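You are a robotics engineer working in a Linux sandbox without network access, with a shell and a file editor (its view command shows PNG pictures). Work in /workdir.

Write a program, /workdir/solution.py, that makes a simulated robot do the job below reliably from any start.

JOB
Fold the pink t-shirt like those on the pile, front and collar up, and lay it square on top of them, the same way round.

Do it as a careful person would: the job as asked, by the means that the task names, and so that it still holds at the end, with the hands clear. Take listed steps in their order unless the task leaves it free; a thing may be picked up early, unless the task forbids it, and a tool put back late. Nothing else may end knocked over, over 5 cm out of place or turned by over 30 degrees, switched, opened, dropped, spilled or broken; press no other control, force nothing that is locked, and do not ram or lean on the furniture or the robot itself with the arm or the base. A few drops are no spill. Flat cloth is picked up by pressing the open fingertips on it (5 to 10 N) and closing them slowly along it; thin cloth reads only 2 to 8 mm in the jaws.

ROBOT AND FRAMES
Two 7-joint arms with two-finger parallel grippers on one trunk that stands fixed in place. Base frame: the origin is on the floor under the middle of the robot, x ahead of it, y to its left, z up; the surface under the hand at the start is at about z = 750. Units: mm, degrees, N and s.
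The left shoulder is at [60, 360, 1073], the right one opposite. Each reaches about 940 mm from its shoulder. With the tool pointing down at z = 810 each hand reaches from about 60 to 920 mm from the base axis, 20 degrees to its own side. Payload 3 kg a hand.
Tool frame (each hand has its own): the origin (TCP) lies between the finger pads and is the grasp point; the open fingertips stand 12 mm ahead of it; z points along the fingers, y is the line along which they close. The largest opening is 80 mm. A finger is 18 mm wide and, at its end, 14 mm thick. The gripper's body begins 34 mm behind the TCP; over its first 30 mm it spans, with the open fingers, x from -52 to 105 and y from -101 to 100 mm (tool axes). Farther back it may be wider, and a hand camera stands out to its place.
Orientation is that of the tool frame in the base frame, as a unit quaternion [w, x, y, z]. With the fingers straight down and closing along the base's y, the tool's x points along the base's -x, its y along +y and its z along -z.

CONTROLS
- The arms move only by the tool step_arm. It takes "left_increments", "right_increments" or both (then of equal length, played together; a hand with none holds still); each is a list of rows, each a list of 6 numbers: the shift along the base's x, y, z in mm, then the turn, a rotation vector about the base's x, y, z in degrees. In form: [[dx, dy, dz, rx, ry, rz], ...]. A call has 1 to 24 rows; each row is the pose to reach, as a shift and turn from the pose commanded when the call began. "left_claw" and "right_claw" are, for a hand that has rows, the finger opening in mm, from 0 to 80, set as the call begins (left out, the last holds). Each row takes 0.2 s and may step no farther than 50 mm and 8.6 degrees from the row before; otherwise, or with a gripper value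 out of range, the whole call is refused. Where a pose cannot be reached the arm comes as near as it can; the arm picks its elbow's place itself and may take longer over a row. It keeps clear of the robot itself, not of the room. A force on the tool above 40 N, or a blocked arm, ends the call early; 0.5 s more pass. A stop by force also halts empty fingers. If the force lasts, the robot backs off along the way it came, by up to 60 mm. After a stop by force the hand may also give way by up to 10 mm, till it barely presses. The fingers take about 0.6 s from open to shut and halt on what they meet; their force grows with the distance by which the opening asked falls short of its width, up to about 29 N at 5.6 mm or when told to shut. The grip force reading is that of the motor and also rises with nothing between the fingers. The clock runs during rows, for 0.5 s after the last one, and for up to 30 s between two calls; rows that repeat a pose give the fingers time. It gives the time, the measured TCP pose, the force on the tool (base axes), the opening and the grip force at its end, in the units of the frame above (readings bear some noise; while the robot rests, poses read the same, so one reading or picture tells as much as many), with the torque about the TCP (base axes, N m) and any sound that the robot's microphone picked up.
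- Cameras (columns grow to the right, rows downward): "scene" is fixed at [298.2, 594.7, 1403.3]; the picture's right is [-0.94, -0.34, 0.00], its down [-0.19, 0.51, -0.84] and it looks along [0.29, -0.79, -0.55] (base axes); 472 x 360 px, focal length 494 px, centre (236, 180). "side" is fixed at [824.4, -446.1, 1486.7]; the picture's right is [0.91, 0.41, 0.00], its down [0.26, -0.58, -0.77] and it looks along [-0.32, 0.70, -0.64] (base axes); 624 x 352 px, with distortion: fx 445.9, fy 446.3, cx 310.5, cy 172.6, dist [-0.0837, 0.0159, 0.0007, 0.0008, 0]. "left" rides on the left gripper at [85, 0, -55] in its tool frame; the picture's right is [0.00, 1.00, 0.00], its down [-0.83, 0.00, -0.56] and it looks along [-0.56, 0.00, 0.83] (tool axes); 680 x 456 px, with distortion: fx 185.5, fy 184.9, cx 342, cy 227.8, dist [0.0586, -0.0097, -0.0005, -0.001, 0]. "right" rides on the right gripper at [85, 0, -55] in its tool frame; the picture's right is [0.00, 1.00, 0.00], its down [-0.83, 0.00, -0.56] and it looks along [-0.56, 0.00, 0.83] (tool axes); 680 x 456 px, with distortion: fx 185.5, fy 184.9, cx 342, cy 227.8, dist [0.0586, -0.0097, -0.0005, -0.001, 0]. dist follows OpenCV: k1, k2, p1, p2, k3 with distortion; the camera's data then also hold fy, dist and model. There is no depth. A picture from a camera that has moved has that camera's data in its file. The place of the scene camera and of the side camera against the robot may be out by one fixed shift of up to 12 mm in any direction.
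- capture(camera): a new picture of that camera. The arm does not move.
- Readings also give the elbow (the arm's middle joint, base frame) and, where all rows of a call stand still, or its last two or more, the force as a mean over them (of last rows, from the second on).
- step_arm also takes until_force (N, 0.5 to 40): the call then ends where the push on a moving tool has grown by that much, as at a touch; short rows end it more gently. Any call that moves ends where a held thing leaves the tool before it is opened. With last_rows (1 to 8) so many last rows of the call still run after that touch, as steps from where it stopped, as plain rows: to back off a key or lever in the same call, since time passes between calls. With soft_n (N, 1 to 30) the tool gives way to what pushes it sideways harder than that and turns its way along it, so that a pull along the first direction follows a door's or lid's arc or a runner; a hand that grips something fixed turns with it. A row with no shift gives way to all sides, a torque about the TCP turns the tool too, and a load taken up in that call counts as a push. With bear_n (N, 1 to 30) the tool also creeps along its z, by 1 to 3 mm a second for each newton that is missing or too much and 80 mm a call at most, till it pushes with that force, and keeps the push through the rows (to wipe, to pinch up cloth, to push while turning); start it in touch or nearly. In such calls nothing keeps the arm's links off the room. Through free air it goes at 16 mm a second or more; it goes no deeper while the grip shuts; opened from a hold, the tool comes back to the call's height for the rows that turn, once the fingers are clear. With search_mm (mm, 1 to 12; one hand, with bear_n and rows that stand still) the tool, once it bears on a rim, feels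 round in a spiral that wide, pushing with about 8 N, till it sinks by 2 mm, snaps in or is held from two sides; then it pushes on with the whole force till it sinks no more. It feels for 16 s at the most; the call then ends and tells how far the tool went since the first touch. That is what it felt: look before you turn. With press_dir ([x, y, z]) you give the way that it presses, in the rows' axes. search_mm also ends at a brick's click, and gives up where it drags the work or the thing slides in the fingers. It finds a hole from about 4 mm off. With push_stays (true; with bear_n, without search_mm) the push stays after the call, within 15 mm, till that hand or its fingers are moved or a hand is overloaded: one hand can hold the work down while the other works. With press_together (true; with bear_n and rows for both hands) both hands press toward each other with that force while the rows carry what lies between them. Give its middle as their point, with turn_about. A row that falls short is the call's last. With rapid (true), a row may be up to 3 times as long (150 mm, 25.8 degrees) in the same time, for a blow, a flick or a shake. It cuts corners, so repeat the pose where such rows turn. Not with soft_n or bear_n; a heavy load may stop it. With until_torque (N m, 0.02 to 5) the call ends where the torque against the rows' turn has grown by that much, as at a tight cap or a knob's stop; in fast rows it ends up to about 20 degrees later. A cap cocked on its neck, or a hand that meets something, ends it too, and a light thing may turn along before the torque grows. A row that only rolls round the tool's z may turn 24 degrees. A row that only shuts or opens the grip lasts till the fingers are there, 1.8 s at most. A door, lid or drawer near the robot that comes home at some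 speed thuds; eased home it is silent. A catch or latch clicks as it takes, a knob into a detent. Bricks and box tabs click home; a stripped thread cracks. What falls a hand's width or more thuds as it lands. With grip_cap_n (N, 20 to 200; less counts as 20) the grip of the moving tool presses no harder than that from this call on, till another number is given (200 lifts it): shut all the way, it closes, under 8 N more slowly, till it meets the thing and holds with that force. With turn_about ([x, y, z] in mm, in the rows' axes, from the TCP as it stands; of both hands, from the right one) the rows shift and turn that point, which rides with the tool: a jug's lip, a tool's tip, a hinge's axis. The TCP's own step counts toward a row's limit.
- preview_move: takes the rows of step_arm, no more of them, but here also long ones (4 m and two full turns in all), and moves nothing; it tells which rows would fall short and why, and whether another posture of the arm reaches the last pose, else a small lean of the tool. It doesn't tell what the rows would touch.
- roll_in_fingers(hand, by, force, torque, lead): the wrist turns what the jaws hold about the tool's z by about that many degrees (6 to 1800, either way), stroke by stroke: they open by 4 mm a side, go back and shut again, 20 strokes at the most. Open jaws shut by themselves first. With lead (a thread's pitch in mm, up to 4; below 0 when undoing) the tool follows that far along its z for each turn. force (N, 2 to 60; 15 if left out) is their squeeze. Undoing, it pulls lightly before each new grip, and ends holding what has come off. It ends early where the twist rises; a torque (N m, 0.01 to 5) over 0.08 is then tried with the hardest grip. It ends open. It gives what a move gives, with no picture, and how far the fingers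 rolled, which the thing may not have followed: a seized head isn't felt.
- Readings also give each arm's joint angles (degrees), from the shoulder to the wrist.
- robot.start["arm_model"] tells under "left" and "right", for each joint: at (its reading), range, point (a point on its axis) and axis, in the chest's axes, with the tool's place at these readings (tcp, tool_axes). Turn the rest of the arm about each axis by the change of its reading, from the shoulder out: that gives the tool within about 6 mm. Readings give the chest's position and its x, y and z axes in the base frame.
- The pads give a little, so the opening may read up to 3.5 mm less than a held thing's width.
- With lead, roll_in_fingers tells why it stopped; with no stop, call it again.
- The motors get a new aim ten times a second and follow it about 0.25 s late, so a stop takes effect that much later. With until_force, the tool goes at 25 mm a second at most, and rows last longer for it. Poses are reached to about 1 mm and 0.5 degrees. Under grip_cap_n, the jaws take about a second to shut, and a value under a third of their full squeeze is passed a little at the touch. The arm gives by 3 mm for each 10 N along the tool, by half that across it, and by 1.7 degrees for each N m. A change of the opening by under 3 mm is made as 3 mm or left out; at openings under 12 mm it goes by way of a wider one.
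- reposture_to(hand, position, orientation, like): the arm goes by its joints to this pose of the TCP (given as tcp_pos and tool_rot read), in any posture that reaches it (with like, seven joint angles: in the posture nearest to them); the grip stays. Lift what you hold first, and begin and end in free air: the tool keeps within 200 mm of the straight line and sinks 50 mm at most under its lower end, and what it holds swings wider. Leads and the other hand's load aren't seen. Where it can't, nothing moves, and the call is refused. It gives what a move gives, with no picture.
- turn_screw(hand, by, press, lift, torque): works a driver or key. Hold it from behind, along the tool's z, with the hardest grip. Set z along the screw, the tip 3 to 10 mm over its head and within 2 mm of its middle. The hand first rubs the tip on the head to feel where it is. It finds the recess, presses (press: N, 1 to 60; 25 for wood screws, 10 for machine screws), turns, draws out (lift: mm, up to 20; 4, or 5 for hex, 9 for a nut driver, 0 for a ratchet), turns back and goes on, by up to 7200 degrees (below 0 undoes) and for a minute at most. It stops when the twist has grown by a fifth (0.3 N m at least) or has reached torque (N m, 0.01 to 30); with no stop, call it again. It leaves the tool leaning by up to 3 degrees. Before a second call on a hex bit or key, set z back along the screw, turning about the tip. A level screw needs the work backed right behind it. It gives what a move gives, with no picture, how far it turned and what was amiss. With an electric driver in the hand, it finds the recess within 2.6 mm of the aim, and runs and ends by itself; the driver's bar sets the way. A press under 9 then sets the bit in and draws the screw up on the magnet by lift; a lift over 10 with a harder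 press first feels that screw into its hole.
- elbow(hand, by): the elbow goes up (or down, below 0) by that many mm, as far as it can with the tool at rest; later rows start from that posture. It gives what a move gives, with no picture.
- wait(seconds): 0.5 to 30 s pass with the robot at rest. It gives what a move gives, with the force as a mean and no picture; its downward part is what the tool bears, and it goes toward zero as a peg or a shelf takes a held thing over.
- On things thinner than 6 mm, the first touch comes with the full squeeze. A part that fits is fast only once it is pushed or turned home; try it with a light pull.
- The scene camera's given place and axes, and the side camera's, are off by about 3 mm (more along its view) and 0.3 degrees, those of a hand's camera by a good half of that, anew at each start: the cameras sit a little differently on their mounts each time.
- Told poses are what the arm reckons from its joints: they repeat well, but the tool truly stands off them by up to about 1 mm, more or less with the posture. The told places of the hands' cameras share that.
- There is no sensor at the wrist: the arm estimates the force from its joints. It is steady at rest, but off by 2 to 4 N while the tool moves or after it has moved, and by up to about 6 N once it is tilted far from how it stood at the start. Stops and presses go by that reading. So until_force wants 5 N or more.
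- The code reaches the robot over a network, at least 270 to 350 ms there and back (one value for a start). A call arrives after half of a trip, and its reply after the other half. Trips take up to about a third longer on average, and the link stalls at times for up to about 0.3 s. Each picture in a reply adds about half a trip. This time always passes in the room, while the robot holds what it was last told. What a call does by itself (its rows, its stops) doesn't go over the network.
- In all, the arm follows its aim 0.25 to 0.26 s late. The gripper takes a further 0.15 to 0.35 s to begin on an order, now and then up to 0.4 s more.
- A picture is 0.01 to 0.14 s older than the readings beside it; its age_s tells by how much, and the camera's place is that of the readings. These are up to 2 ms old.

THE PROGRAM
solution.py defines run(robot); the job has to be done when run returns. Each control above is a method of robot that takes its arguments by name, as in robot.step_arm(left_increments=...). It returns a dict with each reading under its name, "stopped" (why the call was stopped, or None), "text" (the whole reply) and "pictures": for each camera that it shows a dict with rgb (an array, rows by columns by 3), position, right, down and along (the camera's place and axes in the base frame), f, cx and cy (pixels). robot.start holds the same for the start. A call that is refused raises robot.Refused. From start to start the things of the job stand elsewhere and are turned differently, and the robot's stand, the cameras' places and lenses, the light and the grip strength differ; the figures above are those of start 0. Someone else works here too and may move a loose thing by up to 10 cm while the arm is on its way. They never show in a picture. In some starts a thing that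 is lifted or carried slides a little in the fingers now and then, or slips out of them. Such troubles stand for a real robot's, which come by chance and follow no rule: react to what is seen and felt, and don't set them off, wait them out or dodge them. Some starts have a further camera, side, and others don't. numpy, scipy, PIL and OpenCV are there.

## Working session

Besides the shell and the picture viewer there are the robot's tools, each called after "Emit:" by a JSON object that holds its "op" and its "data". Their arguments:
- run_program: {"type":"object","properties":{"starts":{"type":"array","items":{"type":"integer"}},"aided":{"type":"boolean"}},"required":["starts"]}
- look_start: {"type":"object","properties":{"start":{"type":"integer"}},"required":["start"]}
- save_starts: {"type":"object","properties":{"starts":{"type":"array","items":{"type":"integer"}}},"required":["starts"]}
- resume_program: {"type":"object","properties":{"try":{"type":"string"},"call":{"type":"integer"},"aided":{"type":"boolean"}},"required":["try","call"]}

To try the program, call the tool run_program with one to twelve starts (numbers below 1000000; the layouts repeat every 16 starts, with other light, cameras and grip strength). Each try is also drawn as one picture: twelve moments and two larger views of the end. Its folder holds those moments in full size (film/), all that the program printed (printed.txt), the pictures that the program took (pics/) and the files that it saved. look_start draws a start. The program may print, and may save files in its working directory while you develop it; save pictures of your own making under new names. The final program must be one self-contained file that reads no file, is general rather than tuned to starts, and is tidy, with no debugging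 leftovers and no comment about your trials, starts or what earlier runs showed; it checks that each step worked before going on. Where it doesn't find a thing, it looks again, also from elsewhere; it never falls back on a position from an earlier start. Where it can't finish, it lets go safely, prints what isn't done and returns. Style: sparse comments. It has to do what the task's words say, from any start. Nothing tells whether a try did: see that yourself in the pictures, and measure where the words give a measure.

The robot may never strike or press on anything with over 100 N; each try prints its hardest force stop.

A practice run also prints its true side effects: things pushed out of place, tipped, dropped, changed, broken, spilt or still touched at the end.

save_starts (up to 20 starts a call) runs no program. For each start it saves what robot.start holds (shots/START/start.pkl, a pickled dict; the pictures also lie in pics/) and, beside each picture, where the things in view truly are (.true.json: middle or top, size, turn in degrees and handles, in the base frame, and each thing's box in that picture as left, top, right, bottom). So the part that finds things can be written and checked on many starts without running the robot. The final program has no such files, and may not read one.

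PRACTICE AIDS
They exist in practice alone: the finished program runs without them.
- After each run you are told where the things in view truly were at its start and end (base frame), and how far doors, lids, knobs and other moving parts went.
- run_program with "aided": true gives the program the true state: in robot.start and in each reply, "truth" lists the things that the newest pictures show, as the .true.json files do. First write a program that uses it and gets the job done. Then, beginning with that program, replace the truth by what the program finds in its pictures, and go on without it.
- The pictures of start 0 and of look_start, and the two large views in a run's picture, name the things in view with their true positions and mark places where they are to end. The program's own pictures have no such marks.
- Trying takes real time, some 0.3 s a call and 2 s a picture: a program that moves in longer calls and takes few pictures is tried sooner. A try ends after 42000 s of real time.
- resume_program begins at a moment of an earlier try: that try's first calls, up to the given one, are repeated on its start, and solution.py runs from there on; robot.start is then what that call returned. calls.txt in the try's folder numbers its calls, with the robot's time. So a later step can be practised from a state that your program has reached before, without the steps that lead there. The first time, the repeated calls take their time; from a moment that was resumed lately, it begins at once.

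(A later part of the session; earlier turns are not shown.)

Emit:
{"op": "run_program", "data": {"starts": [204,205,206,207,208,209,210,211,212,213,214,215]}}

```text
start 204: the program ran to its end; ended at 287 s after 107 calls; force stops 0; side effects: none; picture: runs/028_start204/film.png
truly, at the start (base frame, mm): pink t-shirt middle [607.0, 29.0, 772.0], its own corners (two of the hem, then the upper outer ends) [[558.0, 4.0, 753.0], [611.0, 35.0, 752.0], [643.0, -31.0, 751.0], [558.0, 142.0, 752.0]], the middle of its top edge [651.0, 66.0, 752.0], 22% lying open; folded teal t-shirt middle [540.0, -414.0, 781.0], turned -89.0 degrees; folded cream t-shirt middle [550.0, -410.0, 760.0], turned -91.0 degrees
truly, at the end (base frame, mm): pink t-shirt middle [526.0, -412.0, 806.0], its own corners (two of the hem, then the upper outer ends) [[617.0, -361.0, 794.0], [626.0, -469.0, 798.0], [538.0, -365.0, 801.0], [559.0, -443.0, 811.0]], the middle of its top edge [647.0, -428.0, 799.0], 27% lying open; folded teal t-shirt middle [540.0, -414.0, 781.0], turned -89.0 degrees; folded cream t-shirt middle [550.0, -410.0, 760.0], turned -91.0 degrees; perforated press basket middle [605.0, -660.0, 775.0], turned -90.0 degrees; black press plate middle [495.0, -675.0, 765.0], turned -90.0 degrees; pomegranate half middle [390.0, -685.0, 763.0], turned -90.0 degrees; steel juice pan middle [588.0, -775.0, 760.0], turned -90.0 degrees; white drain disc middle [455.0, -775.0, 754.0], turned -90.0 degrees
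truly, parts that move: door lever turns from 0 (shut) to 40 (open) degrees: -0 at the start, -0 to -0 on the way, -0 at the end
Starting again: the cloth slipped out

start 205: the program ran to its end; ended at 228 s after 84 calls; force stops 0; side effects: none; picture: runs/028_start205/film.png
truly, at the start (base frame, mm): pink t-shirt middle [701.0, -206.0, 772.0], its own corners (two of the hem, then the upper outer ends) [[660.0, -244.0, 753.0], [703.0, -199.0, 752.0], [752.0, -254.0, 751.0], [622.0, -111.0, 752.0]], the middle of its top edge [733.0, -158.0, 752.0], 22% lying open; folded teal t-shirt middle [640.0, -615.0, 781.0], turned -89.0 degrees
truly, at the end (base frame, mm): pink t-shirt middle [615.0, -615.0, 805.0], its own corners (two of the hem, then the upper outer ends) [[740.0, -550.0, 806.0], [747.0, -675.0, 805.0], [604.0, -575.0, 802.0], [625.0, -659.0, 797.0]], the middle of its top edge [720.0, -597.0, 801.0], 27% lying open; folded teal t-shirt middle [641.0, -616.0, 781.0], turned -88.0 degrees; folded cream t-shirt middle [650.0, -611.0, 760.0], turned -91.0 degrees; perforated press basket middle [705.0, -860.0, 775.0], turned -90.0 degrees; black press plate middle [595.0, -875.0, 765.0], turned -90.0 degrees; pomegranate half middle [490.0, -885.0, 763.0], turned -90.0 degrees; steel juice pan middle [688.0, -975.0, 760.0], turned -90.0 degrees; white drain disc middle [555.0, -975.0, 754.0], turned -90.0 degrees
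Starting again: the cloth slipped out

start 206: the program ran to its end; ended at 273 s after 109 calls; force stops 0; side effects: none; picture: runs/028_start206/film.png
truly, at the start (base frame, mm): pink t-shirt middle [565.0, -161.0, 772.0], its own corners (two of the hem, then the upper outer ends) [[518.0, -190.0, 753.0], [568.0, -155.0, 752.0], [605.0, -218.0, 751.0], [507.0, -52.0, 751.0]], the middle of its top edge [606.0, -120.0, 752.0], 22% lying open; folded teal t-shirt middle [490.0, -615.0, 781.0], turned -89.0 degrees; folded cream t-shirt middle [500.0, -611.0, 760.0], turned -91.0 degrees
truly, at the end (base frame, mm): pink t-shirt middle [477.0, -618.0, 806.0], its own corners (two of the hem, then the upper outer ends) [[571.0, -537.0, 795.0], [581.0, -699.0, 795.0], [486.0, -578.0, 800.0], [508.0, -655.0, 805.0]], the middle of its top edge [597.0, -617.0, 793.0], 28% lying open; folded teal t-shirt middle [490.0, -615.0, 781.0], turned -89.0 degrees; folded cream t-shirt middle [500.0, -611.0, 760.0], turned -91.0 degrees; perforated press basket middle [555.0, -860.0, 775.0], turned -90.0 degrees; black press plate middle [445.0, -875.0, 765.0], turned -90.0 degrees; pomegranate half middle [340.0, -885.0, 763.0], turned -90.0 degrees; steel juice pan middle [538.0, -975.0, 760.0], turned -90.0 degrees; white drain disc middle [405.0, -975.0, 754.0], turned -90.0 degrees
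truly, parts that move: door lever turns from 0 (shut) to 40 (open) degrees: -0 at the start, -0 to -0 on the way, -0 at the end

start 207: the program ran to its end; ended at 220 s after 84 calls; force stops 0; side effects: none; picture: runs/028_start207/film.png
truly, at the start (base frame, mm): pink t-shirt middle [668.0, -224.0, 772.0], its own corners (two of the hem, then the upper outer ends) [[615.0, -240.0, 753.0], [673.0, -219.0, 752.0], [692.0, -290.0, 751.0], [641.0, -104.0, 751.0]], the middle of its top edge [719.0, -196.0, 752.0], 22% lying open; folded teal t-shirt middle [640.0, -665.0, 781.0], turned -89.0 degrees; folded cream t-shirt middle [650.0, -661.0, 760.0], turned -91.0 degrees
truly, at the end (base frame, mm): pink t-shirt middle [619.0, -669.0, 807.0], its own corners (two of the hem, then the upper outer ends) [[721.0, -642.0, 807.0], [722.0, -708.0, 801.0], [605.0, -682.0, 801.0], [628.0, -718.0, 799.0]], the middle of its top edge [724.0, -663.0, 802.0], 24% lying open; folded teal t-shirt middle [640.0, -665.0, 781.0], turned -89.0 degrees; folded cream t-shirt middle [650.0, -661.0, 760.0], turned -91.0 degrees; perforated press basket middle [705.0, -910.0, 775.0], turned -90.0 degrees; black press plate middle [595.0, -925.0, 765.0], turned -90.0 degrees; pomegranate half middle [490.0, -935.0, 763.0], turned -90.0 degrees; steel juice pan middle [688.0, -1025.0, 760.0], turned -90.0 degrees; white drain disc middle [555.0, -1025.0, 754.0], turned -90.0 degrees
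truly, parts that move: door lever turns from 0 (shut) to 40 (open) degrees: -0 at the start, -0 to -0 on the way, -0 at the end

start 208: the program ran to its end; ended at 418 s after 163 calls; force stops 0; side effects: none; picture: runs/028_start208/film.png
truly, at the start (base frame, mm): pink t-shirt middle [602.0, 41.0, 772.0], its own corners (two of the hem, then the upper outer ends) [[549.0, 25.0, 753.0], [607.0, 46.0, 752.0], [627.0, -25.0, 751.0], [574.0, 161.0, 751.0]], the middle of its top edge [652.0, 70.0, 752.0], 22% lying open; folded teal t-shirt middle [540.0, -414.0, 781.0], turned -89.0 degrees; folded cream t-shirt middle [550.0, -410.0, 760.0], turned -91.0 degrees
truly, at the end (base frame, mm): pink t-shirt middle [525.0, -416.0, 806.0], its own corners (two of the hem, then the upper outer ends) [[634.0, -344.0, 800.0], [626.0, -503.0, 806.0], [539.0, -396.0, 806.0], [548.0, -440.0, 810.0]], the middle of its top edge [641.0, -398.0, 793.0], 27% lying open; folded teal t-shirt middle [540.0, -415.0, 781.0], turned -89.0 degrees; folded cream t-shirt middle [550.0, -410.0, 760.0], turned -91.0 degrees; perforated press basket middle [605.0, -660.0, 775.0], turned -90.0 degrees; black press plate middle [495.0, -675.0, 765.0], turned -90.0 degrees; pomegranate half middle [390.0, -685.0, 763.0], turned -90.0 degrees; steel juice pan middle [588.0, -775.0, 760.0], turned -90.0 degrees; white drain disc middle [455.0, -775.0, 754.0], turned -90.0 degrees
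Folding again: it is not square on the pile and it is not smooth

start 209: the program ran to its end; ended at 437 s after 162 calls; force stops 0; side effects: none; picture: runs/028_start209/film.png
truly, at the start (base frame, mm): pink t-shirt middle [644.0, 26.0, 772.0], its own corners (two of the hem, then the upper outer ends) [[592.0, 6.0, 753.0], [649.0, 31.0, 752.0], [672.0, -38.0, 751.0], [608.0, 144.0, 751.0]], the middle of its top edge [692.0, 58.0, 752.0], 22% lying open; folded teal t-shirt middle [640.0, -414.0, 781.0], turned -89.0 degrees; folded cream t-shirt middle [650.0, -410.0, 760.0], turned -91.0 degrees
truly, at the end (base frame, mm): pink t-shirt middle [623.0, -410.0, 806.0], its own corners (two of the hem, then the upper outer ends) [[730.0, -346.0, 793.0], [736.0, -474.0, 795.0], [620.0, -353.0, 809.0], [651.0, -436.0, 802.0]], the middle of its top edge [746.0, -407.0, 793.0], 27% lying open; folded teal t-shirt middle [640.0, -414.0, 781.0], turned -89.0 degrees; folded cream t-shirt middle [650.0, -410.0, 760.0], turned -91.0 degrees; perforated press basket middle [705.0, -660.0, 775.0], turned -90.0 degrees; black press plate middle [595.0, -675.0, 765.0], turned -90.0 degrees; pomegranate half middle [490.0, -685.0, 763.0], turned -90.0 degrees; steel juice pan middle [688.0, -775.0, 760.0], turned -90.0 degrees; white drain disc middle [555.0, -775.0, 754.0], turned -90.0 degrees
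truly, parts that move: light switch rocker turns from -7 (shut) to 7 (open) degrees: 7 at the start, 7 to 7 on the way, 7 at the end
Folding again: it is not square on the pile and its collar is not in the middle

start 210: the program ran to its end; ended at 544 s after 202 calls; force stops 0; side effects: none; picture: runs/028_start210/film.png
truly, at the start (base frame, mm): pink t-shirt middle [646.0, -221.0, 772.0], its own corners (two of the hem, then the upper outer ends) [[605.0, -259.0, 753.0], [648.0, -214.0, 752.0], [696.0, -270.0, 751.0], [569.0, -125.0, 751.0]], the middle of its top edge [679.0, -174.0, 752.0], 21% lying open; folded teal t-shirt middle [540.0, -664.0, 781.0], turned -89.0 degrees; folded cream t-shirt middle [550.0, -660.0, 760.0], turned -91.0 degrees
truly, at the end (base frame, mm): pink t-shirt middle [517.0, -664.0, 806.0], its own corners (two of the hem, then the upper outer ends) [[583.0, -618.0, 809.0], [617.0, -715.0, 802.0], [522.0, -626.0, 802.0], [560.0, -686.0, 801.0]], the middle of its top edge [633.0, -646.0, 793.0], 26% lying open; folded teal t-shirt middle [540.0, -664.0, 781.0], turned -89.0 degrees; folded cream t-shirt middle [550.0, -660.0, 760.0], turned -91.0 degrees; perforated press basket middle [605.0, -910.0, 775.0], turned -90.0 degrees; black press plate middle [495.0, -925.0, 765.0], turned -90.0 degrees; pomegranate half middle [390.0, -935.0, 763.0], turned -90.0 degrees; steel juice pan middle [588.0, -1025.0, 760.0], turned -90.0 degrees; white drain disc middle [455.0, -1025.0, 754.0], turned -90.0 degrees
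truly, parts that move: door lever turns from 0 (shut) to 40 (open) degrees: -0 at the start, -0 to -0 on the way, -0 at the end
Folding again: it is not smooth and its collar is not in the middle
Starting again: the cloth slipped out

start 211: the program ran to its end; ended at 423 s after 165 calls; force stops 0; side effects: none; picture: runs/028_start211/film.png
truly, at the start (base frame, mm): pink t-shirt middle [610.0, -244.0, 772.0], its own corners (two of the hem, then the upper outer ends) [[574.0, -287.0, 753.0], [611.0, -237.0, 752.0], [666.0, -287.0, 751.0], [522.0, -158.0, 752.0]], the middle of its top edge [637.0, -193.0, 752.0], 22% lying open; folded teal t-shirt middle [540.0, -664.0, 781.0], turned -89.0 degrees; folded cream t-shirt middle [550.0, -660.0, 760.0], turned -91.0 degrees
truly, at the end (base frame, mm): pink t-shirt middle [524.0, -661.0, 805.0], its own corners (two of the hem, then the upper outer ends) [[620.0, -600.0, 797.0], [639.0, -744.0, 804.0], [541.0, -608.0, 800.0], [548.0, -682.0, 802.0]], the middle of its top edge [641.0, -657.0, 794.0], 29% lying open; folded teal t-shirt middle [540.0, -664.0, 781.0], turned -89.0 degrees; folded cream t-shirt middle [550.0, -660.0, 760.0], turned -91.0 degrees; perforated press basket middle [605.0, -910.0, 775.0], turned -90.0 degrees; black press plate middle [495.0, -925.0, 765.0], turned -90.0 degrees; pomegranate half middle [390.0, -935.0, 763.0], turned -90.0 degrees; steel juice pan middle [588.0, -1025.0, 760.0], turned -90.0 degrees; white drain disc middle [455.0, -1025.0, 754.0], turned -90.0 degrees
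Folding again: it is not square on the pile

start 212: the program ran to its end; ended at 891 s after 346 calls; force stops 2, the hardest at 48 N; side effects: tee pile was pushed out of place; picture: runs/028_start212/film.png
truly, at the start (base frame, mm): pink t-shirt middle [727.0, 237.0, 772.0], its own corners (two of the hem, then the upper outer ends) [[698.0, 190.0, 753.0], [727.0, 244.0, 752.0], [789.0, 204.0, 751.0], [626.0, 308.0, 752.0]], the middle of its top edge [745.0, 292.0, 752.0], 22% lying open
truly, at the end (base frame, mm): pink t-shirt middle [762.0, 588.0, 787.0], its own corners (two of the hem, then the upper outer ends) [[709.0, 533.0, 751.0], [835.0, 525.0, 751.0], [808.0, 561.0, 765.0], [809.0, 557.0, 782.0]], the middle of its top edge [753.0, 570.0, 755.0], 18% lying open; light switch rocker middle [838.0, 697.0, 1193.0], turned to 7.0 degrees (shut -7.0, open 7.0); door lever middle [609.0, 978.0, 1021.0], turned to -0.0 degrees (shut 0.0, open 40.0)
truly, parts that move: light switch rocker turns from -7 (shut) to 7 (open) degrees: 7 at the start, 7 to 7 on the way, 7 at the end; door lever turns from 0 (shut) to 40 (open) degrees: -0 at the start, -0 to -0 on the way, -0 at the end
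Starting again: the cloth slipped out
Starting again: the cloth slipped out
Folding again: it is not square on the pile and it is not smooth
Starting again: stopped in row 5 (right hand): the force on the tool passed its limit at 48 N (the readings are from after the stop); the commanded pose is now the measured one
Starting again: the cloth slipped out
Starting again: the cloth slipped out
Not done: row 1 steps farther than a row can; nothing moved

start 213: the program ran to its end; ended at 202 s after 81 calls; force stops 0; side effects: none; picture: runs/028_start213/film.png
truly, at the start (base frame, mm): pink t-shirt middle [587.0, -282.0, 772.0], its own corners (two of the hem, then the upper outer ends) [[532.0, -290.0, 753.0], [592.0, -278.0, 752.0], [601.0, -351.0, 751.0], [577.0, -159.0, 751.0]], the middle of its top edge [641.0, -261.0, 752.0], 22% lying open; folded teal t-shirt middle [540.0, -714.0, 781.0], turned -89.0 degrees; folded cream t-shirt middle [550.0, -710.0, 760.0], turned -91.0 degrees
truly, at the end (base frame, mm): pink t-shirt middle [524.0, -717.0, 805.0], its own corners (two of the hem, then the upper outer ends) [[617.0, -647.0, 799.0], [638.0, -766.0, 797.0], [527.0, -693.0, 800.0], [553.0, -765.0, 803.0]], the middle of its top edge [637.0, -708.0, 794.0], 27% lying open; folded teal t-shirt middle [540.0, -714.0, 781.0], turned -89.0 degrees; folded cream t-shirt middle [550.0, -710.0, 760.0], turned -91.0 degrees; perforated press basket middle [605.0, -960.0, 775.0], turned -90.0 degrees; black press plate middle [495.0, -975.0, 765.0], turned -90.0 degrees; pomegranate half middle [390.0, -985.0, 763.0], turned -90.0 degrees; steel juice pan middle [588.0, -1075.0, 760.0], turned -90.0 degrees; white drain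 disc middle [455.0, -1075.0, 754.0], turned -90.0 degrees
Starting again: the cloth slipped out

start 214: the program ran to its end; ended at 157 s after 65 calls; force stops 0; side effects: none; picture: runs/028_start214/film.png
truly, at the start (base frame, mm): pink t-shirt middle [650.0, -222.0, 772.0], its own corners (two of the hem, then the upper outer ends) [[607.0, -257.0, 753.0], [653.0, -215.0, 752.0], [697.0, -273.0, 751.0], [579.0, -121.0, 751.0]], the middle of its top edge [686.0, -176.0, 752.0], 22% lying open; folded teal t-shirt middle [590.0, -615.0, 781.0], turned -89.0 degrees; folded cream t-shirt middle [600.0, -611.0, 760.0], turned -91.0 degrees
truly, at the end (base frame, mm): pink t-shirt middle [579.0, -616.0, 806.0], its own corners (two of the hem, then the upper outer ends) [[684.0, -552.0, 800.0], [688.0, -661.0, 793.0], [603.0, -590.0, 814.0], [595.0, -668.0, 805.0]], the middle of its top edge [694.0, -591.0, 793.0], 26% lying open; folded teal t-shirt middle [590.0, -615.0, 781.0], turned -89.0 degrees; folded cream t-shirt middle [600.0, -611.0, 760.0], turned -91.0 degrees; perforated press basket middle [655.0, -860.0, 775.0], turned -90.0 degrees; black press plate middle [545.0, -875.0, 765.0], turned -90.0 degrees; pomegranate half middle [440.0, -885.0, 763.0], turned -90.0 degrees; steel juice pan middle [638.0, -975.0, 760.0], turned -90.0 degrees; white drain disc middle [505.0, -975.0, 754.0], turned -90.0 degrees

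start 215: the program ran to its end; ended at 156 s after 62 calls; force stops 0; side effects: none; picture: runs/028_start215/film.png
truly, at the start (base frame, mm): pink t-shirt middle [570.0, -221.0, 772.0], its own corners (two of the hem, then the upper outer ends) [[520.0, -246.0, 753.0], [574.0, -215.0, 752.0], [605.0, -282.0, 751.0], [522.0, -108.0, 751.0]], the middle of its top edge [615.0, -184.0, 752.0], 22% lying open; folded teal t-shirt middle [540.0, -614.0, 781.0], turned -89.0 degrees; folded cream t-shirt middle [550.0, -610.0, 760.0], turned -91.0 degrees
truly, at the end (base frame, mm): pink t-shirt middle [523.0, -615.0, 806.0], its own corners (two of the hem, then the upper outer ends) [[591.0, -574.0, 807.0], [630.0, -681.0, 793.0], [538.0, -580.0, 808.0], [538.0, -660.0, 800.0]], the middle of its top edge [635.0, -601.0, 797.0], 26% lying open; folded teal t-shirt middle [540.0, -614.0, 781.0], turned -89.0 degrees; folded cream t-shirt middle [550.0, -610.0, 760.0], turned -91.0 degrees; perforated press basket middle [605.0, -860.0, 775.0], turned -90.0 degrees; black press plate middle [495.0, -875.0, 765.0], turned -90.0 degrees; pomegranate half middle [390.0, -885.0, 763.0], turned -90.0 degrees; steel juice pan middle [588.0, -975.0, 760.0], turned -90.0 degrees; white drain disc middle [455.0, -975.0, 754.0], turned -90.0 degrees
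```

```bash
cd /workdir
cat tools/ends.py; python tools/ends.py 028 204 205 206 207 208 209 210 211 213 214 215
```

```text
# ends.py RUN starts: final inspection pictures, flattened, with the true pile outline and a 25 mm band
import sys; sys.path.insert(0,'/workdir/tools')
from common import *; from sheet import sheet
PILE={0:(540,-415),12:(540,-415),1:(640,-415),2:(540,-664),3:(540,-665),5:(540,-714),6:(590,-614),7:(540,-614),9:(590,-664),10:(490,-614),11:(490,-615),14:(490,-614),13:(640,-614),15:(640,-664),4:(958,-53),8:(887,-124)}
def flat(p,c,ang,z,size=340,res=0.8):
    a=np.array([np.cos(np.radians(ang)),np.sin(np.radians(ang))]); n=np.array([-a[1],a[0]])
    U,V=np.meshgrid(np.arange(size/2,-size/2,-res),np.arange(size/2,-size/2,-res),indexing='ij')
    P=np.array(c)+U[...,None]*a+V[...,None]*n
    u,v=project(p,np.dstack([P,np.full(U.shape,z)]))
    im=cv2.remap(p['rgb'],u.astype('f4'),v.astype('f4'),cv2.INTER_CUBIC)[:,:,::-1].copy()
    im=np.clip(im*(170/np.percentile(im,85)),0,255).astype(np.uint8)
    m=im.shape[0]/2
    for g,col in((0,(255,255,255)),(25,(0,255,255))):
        cv2.rectangle(im,(int(m-(94.5+g)/res),int(m-(114.5+g)/res)),(int(m+(94.5+g)/res),int(m+(114.5+g)/res)),col,1)
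    return im
if __name__=='__main__':
    run=sys.argv[1]; ims=[];names=[]
    for a in sys.argv[2:]:
        s,k,*c=a.split(':') if ':' in a else (a,'-1')
        fs=sorted(glob.glob('/workdir/runs/%s_start%s/pics/*.png'%(run,s)))
        f=fs[int(k)] if k.startswith('-') else [x for x in fs if x.split('/')[-1].startswith('%03d'%int(k))][0]
        L=int(s)%16
        ims.append(flat(load_pic(f),[float(x) for x in c] or PILE[L],46 if L in(4,8) else 1,800)); names.append(s+' '+f.split('/')[-1][:-4])
    cv2.imwrite('/workdir/v/a.png',sheet(ims,4 if len(ims)>6 else 3,425,names))
```

View /workdir/v/a.png

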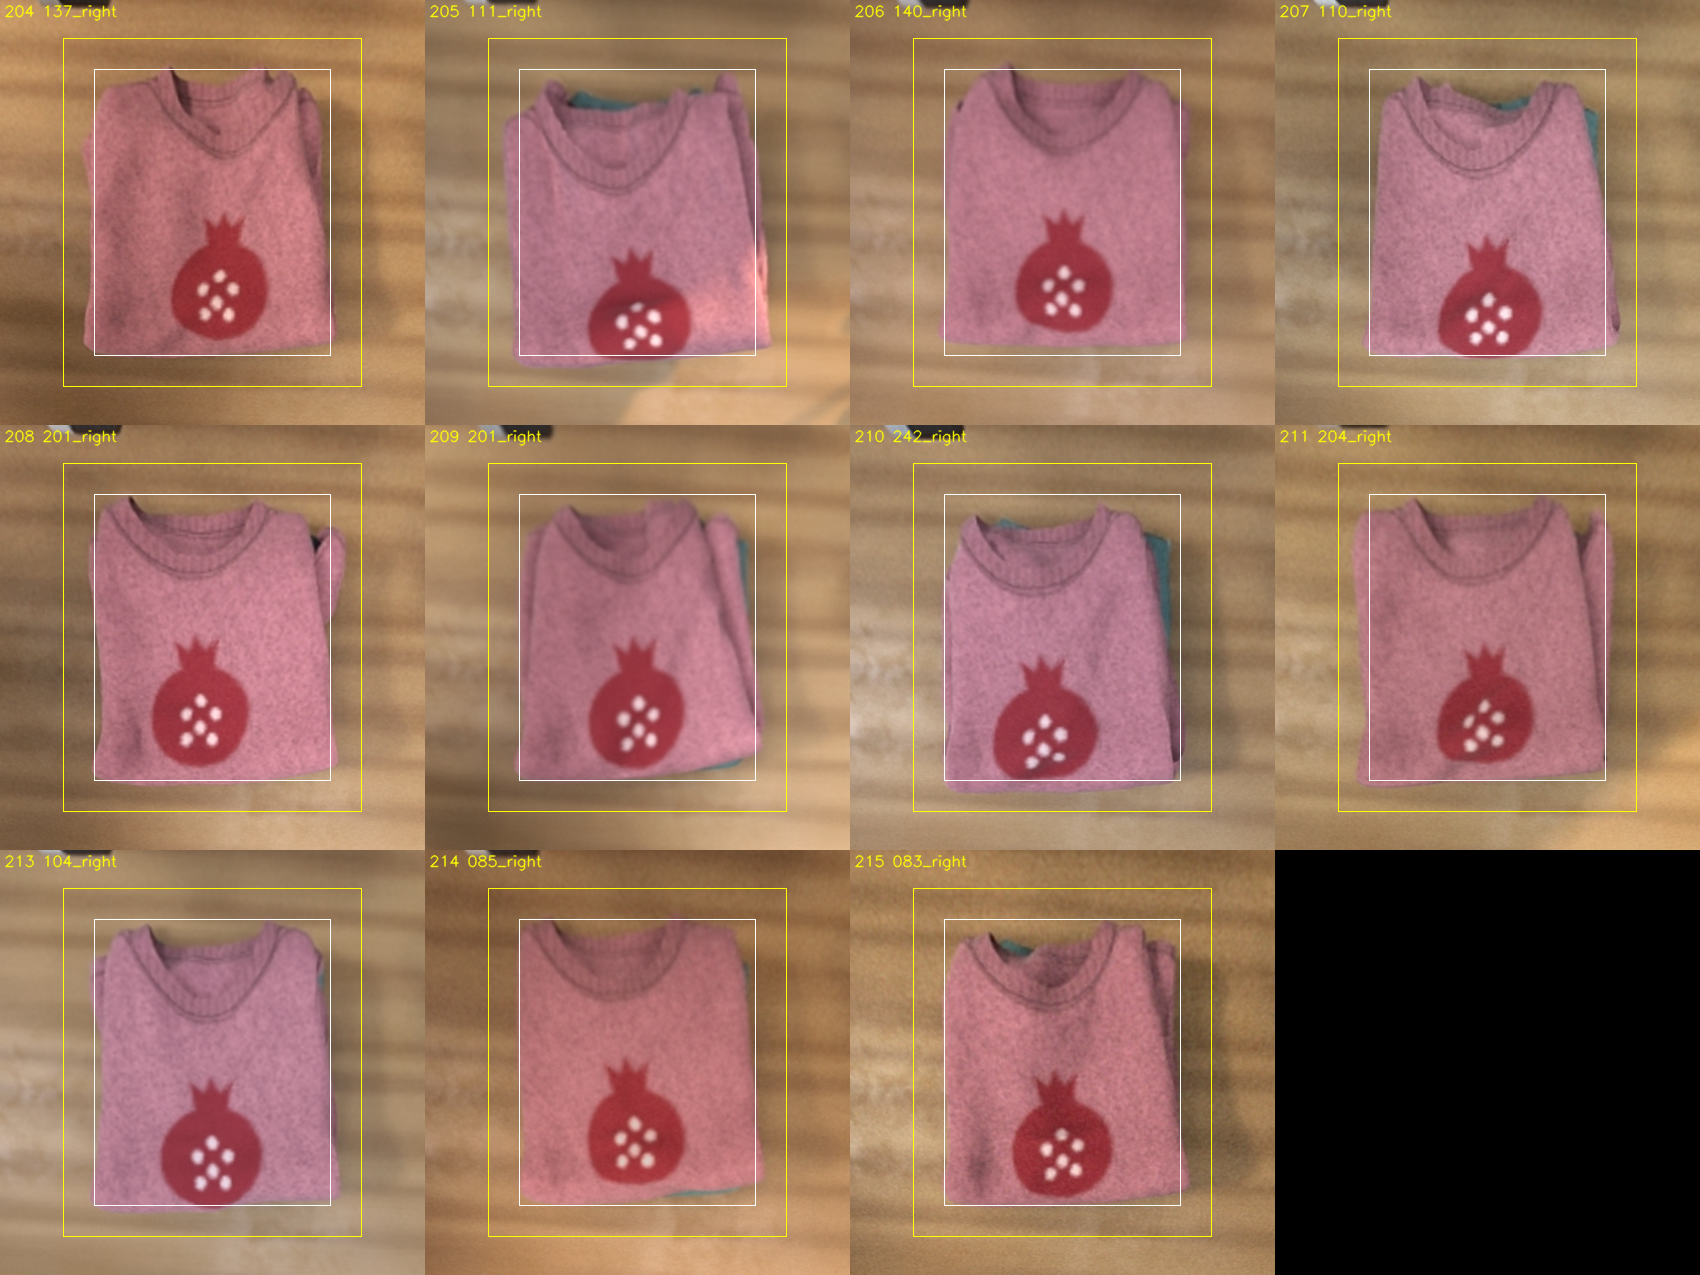

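```bash
cd /workdir; cat tools/story.py; ls runs/028_start212 | head; cat runs/028_start212/printed.txt; tail -12 runs/028_start212/calls.txt | cut -c1-260; python tools/story.py 028 212
```

```text
# story.py RUN start [from to]: every right-hand look flattened (with the left one where it is missing)
import sys; sys.path.insert(0,'/workdir/tools'); sys.path.insert(0,'/workdir/src')
from common import *; from sheet import sheet
import core
def flat(p,size=760,res=2.4,z=757):
    v=core.View(p); m=core.biggest(core.opened(v.pink&~v.wood,8)); P=core.places(m)
    c=np.round((P.min(0)+P.max(0))/2,-1) if len(P)>500 else p['position'][:2]
    x0,x1,y0,y1=c[0]-size/2,c[0]+size/2,c[1]-size/2,c[1]+size/2
    im=ortho(p,z,x0,x1,y0,y1,res)[:,:,::-1].copy()
    im=np.clip(im*(150/max(np.percentile(im,85),1)),0,255).astype(np.uint8)
    px=lambda q:(int((y1-q[1])/res),int((x1-q[0])/res))
    for x in range(int(x0//200+1)*200,int(x1),200): cv2.putText(im,str(x),(0,px((x,0))[1]+4),0,0.35,(255,255,255),1)
    for y in range(int(y0//200+1)*200,int(y1),200): cv2.putText(im,str(y),(px((0,y))[0]-12,im.shape[0]-3),0,0.35,(255,255,255),1)
    return im
def captures(run,s):
    d='/workdir/runs/%s_start%s/'%(run,s)
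    if glob.glob(d+'cap*.pkl'):
        T={int(l.split()[0]):float(l.split()[1]) for l in open(d+'calls.txt') if l[0].isdigit()}
        return [(n,T.get(n,0),f) for f in sorted(glob.glob(d+'cap*.pkl')) for n in [int(f.split('/cap')[-1][:3])]]
    calls=[l.split() for l in open(d+'calls.txt') if 'capture' in l]
    fs=[f for f in sorted(glob.glob(d+'pics/*.png')) if not f.split('/')[-1].startswith('000')]
    return [(int(c[0]),float(c[1]),f) for c,f in zip(calls,fs)]
if __name__=='__main__':
    run,s=sys.argv[1:3]; lo,hi=(float(x) for x in (sys.argv[3:5] or (0,1e4)))
    C=captures(run,s); keep=[c for i,c in enumerate(C) if lo<=c[1]<=hi and not(i+1<len(C) and C[i+1][0]==c[0]+1)]
    cv2.imwrite('/workdir/v/a.png',sheet([flat(load_pic(f)) for _,_,f in keep],6,300,['#%d %ds %s'%(n,t,f.split('/')[-1][:5]) for n,t,f in keep]))
calls.txt
film
film.png
pics
printed.txt
solution.py
Starting again: the cloth slipped out
Starting again: the cloth slipped out
Folding again: it is not square on the pile and it is not smooth
Starting again: stopped in row 5 (right hand): the force on the tool passed its limit at 48 N (the readings are from after the stop); the commanded pose is now the measured one
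Starting again: the cloth slipped out
Starting again: the cloth slipped out
Not done: row 1 steps farther than a row can; nothing moved
334 856.1 s step_arm
335 861.9 s step_arm
336 865.8 s step_arm
337 869.8 s step_arm
338 871.5 s step_arm
339 875.7 s step_arm
340 882.5 s step_arm
341 884.1 s step_arm
342 886.8 s step_arm
343 888.6 s step_arm
344 889.8 s step_arm
345 891.2 s step_arm
```

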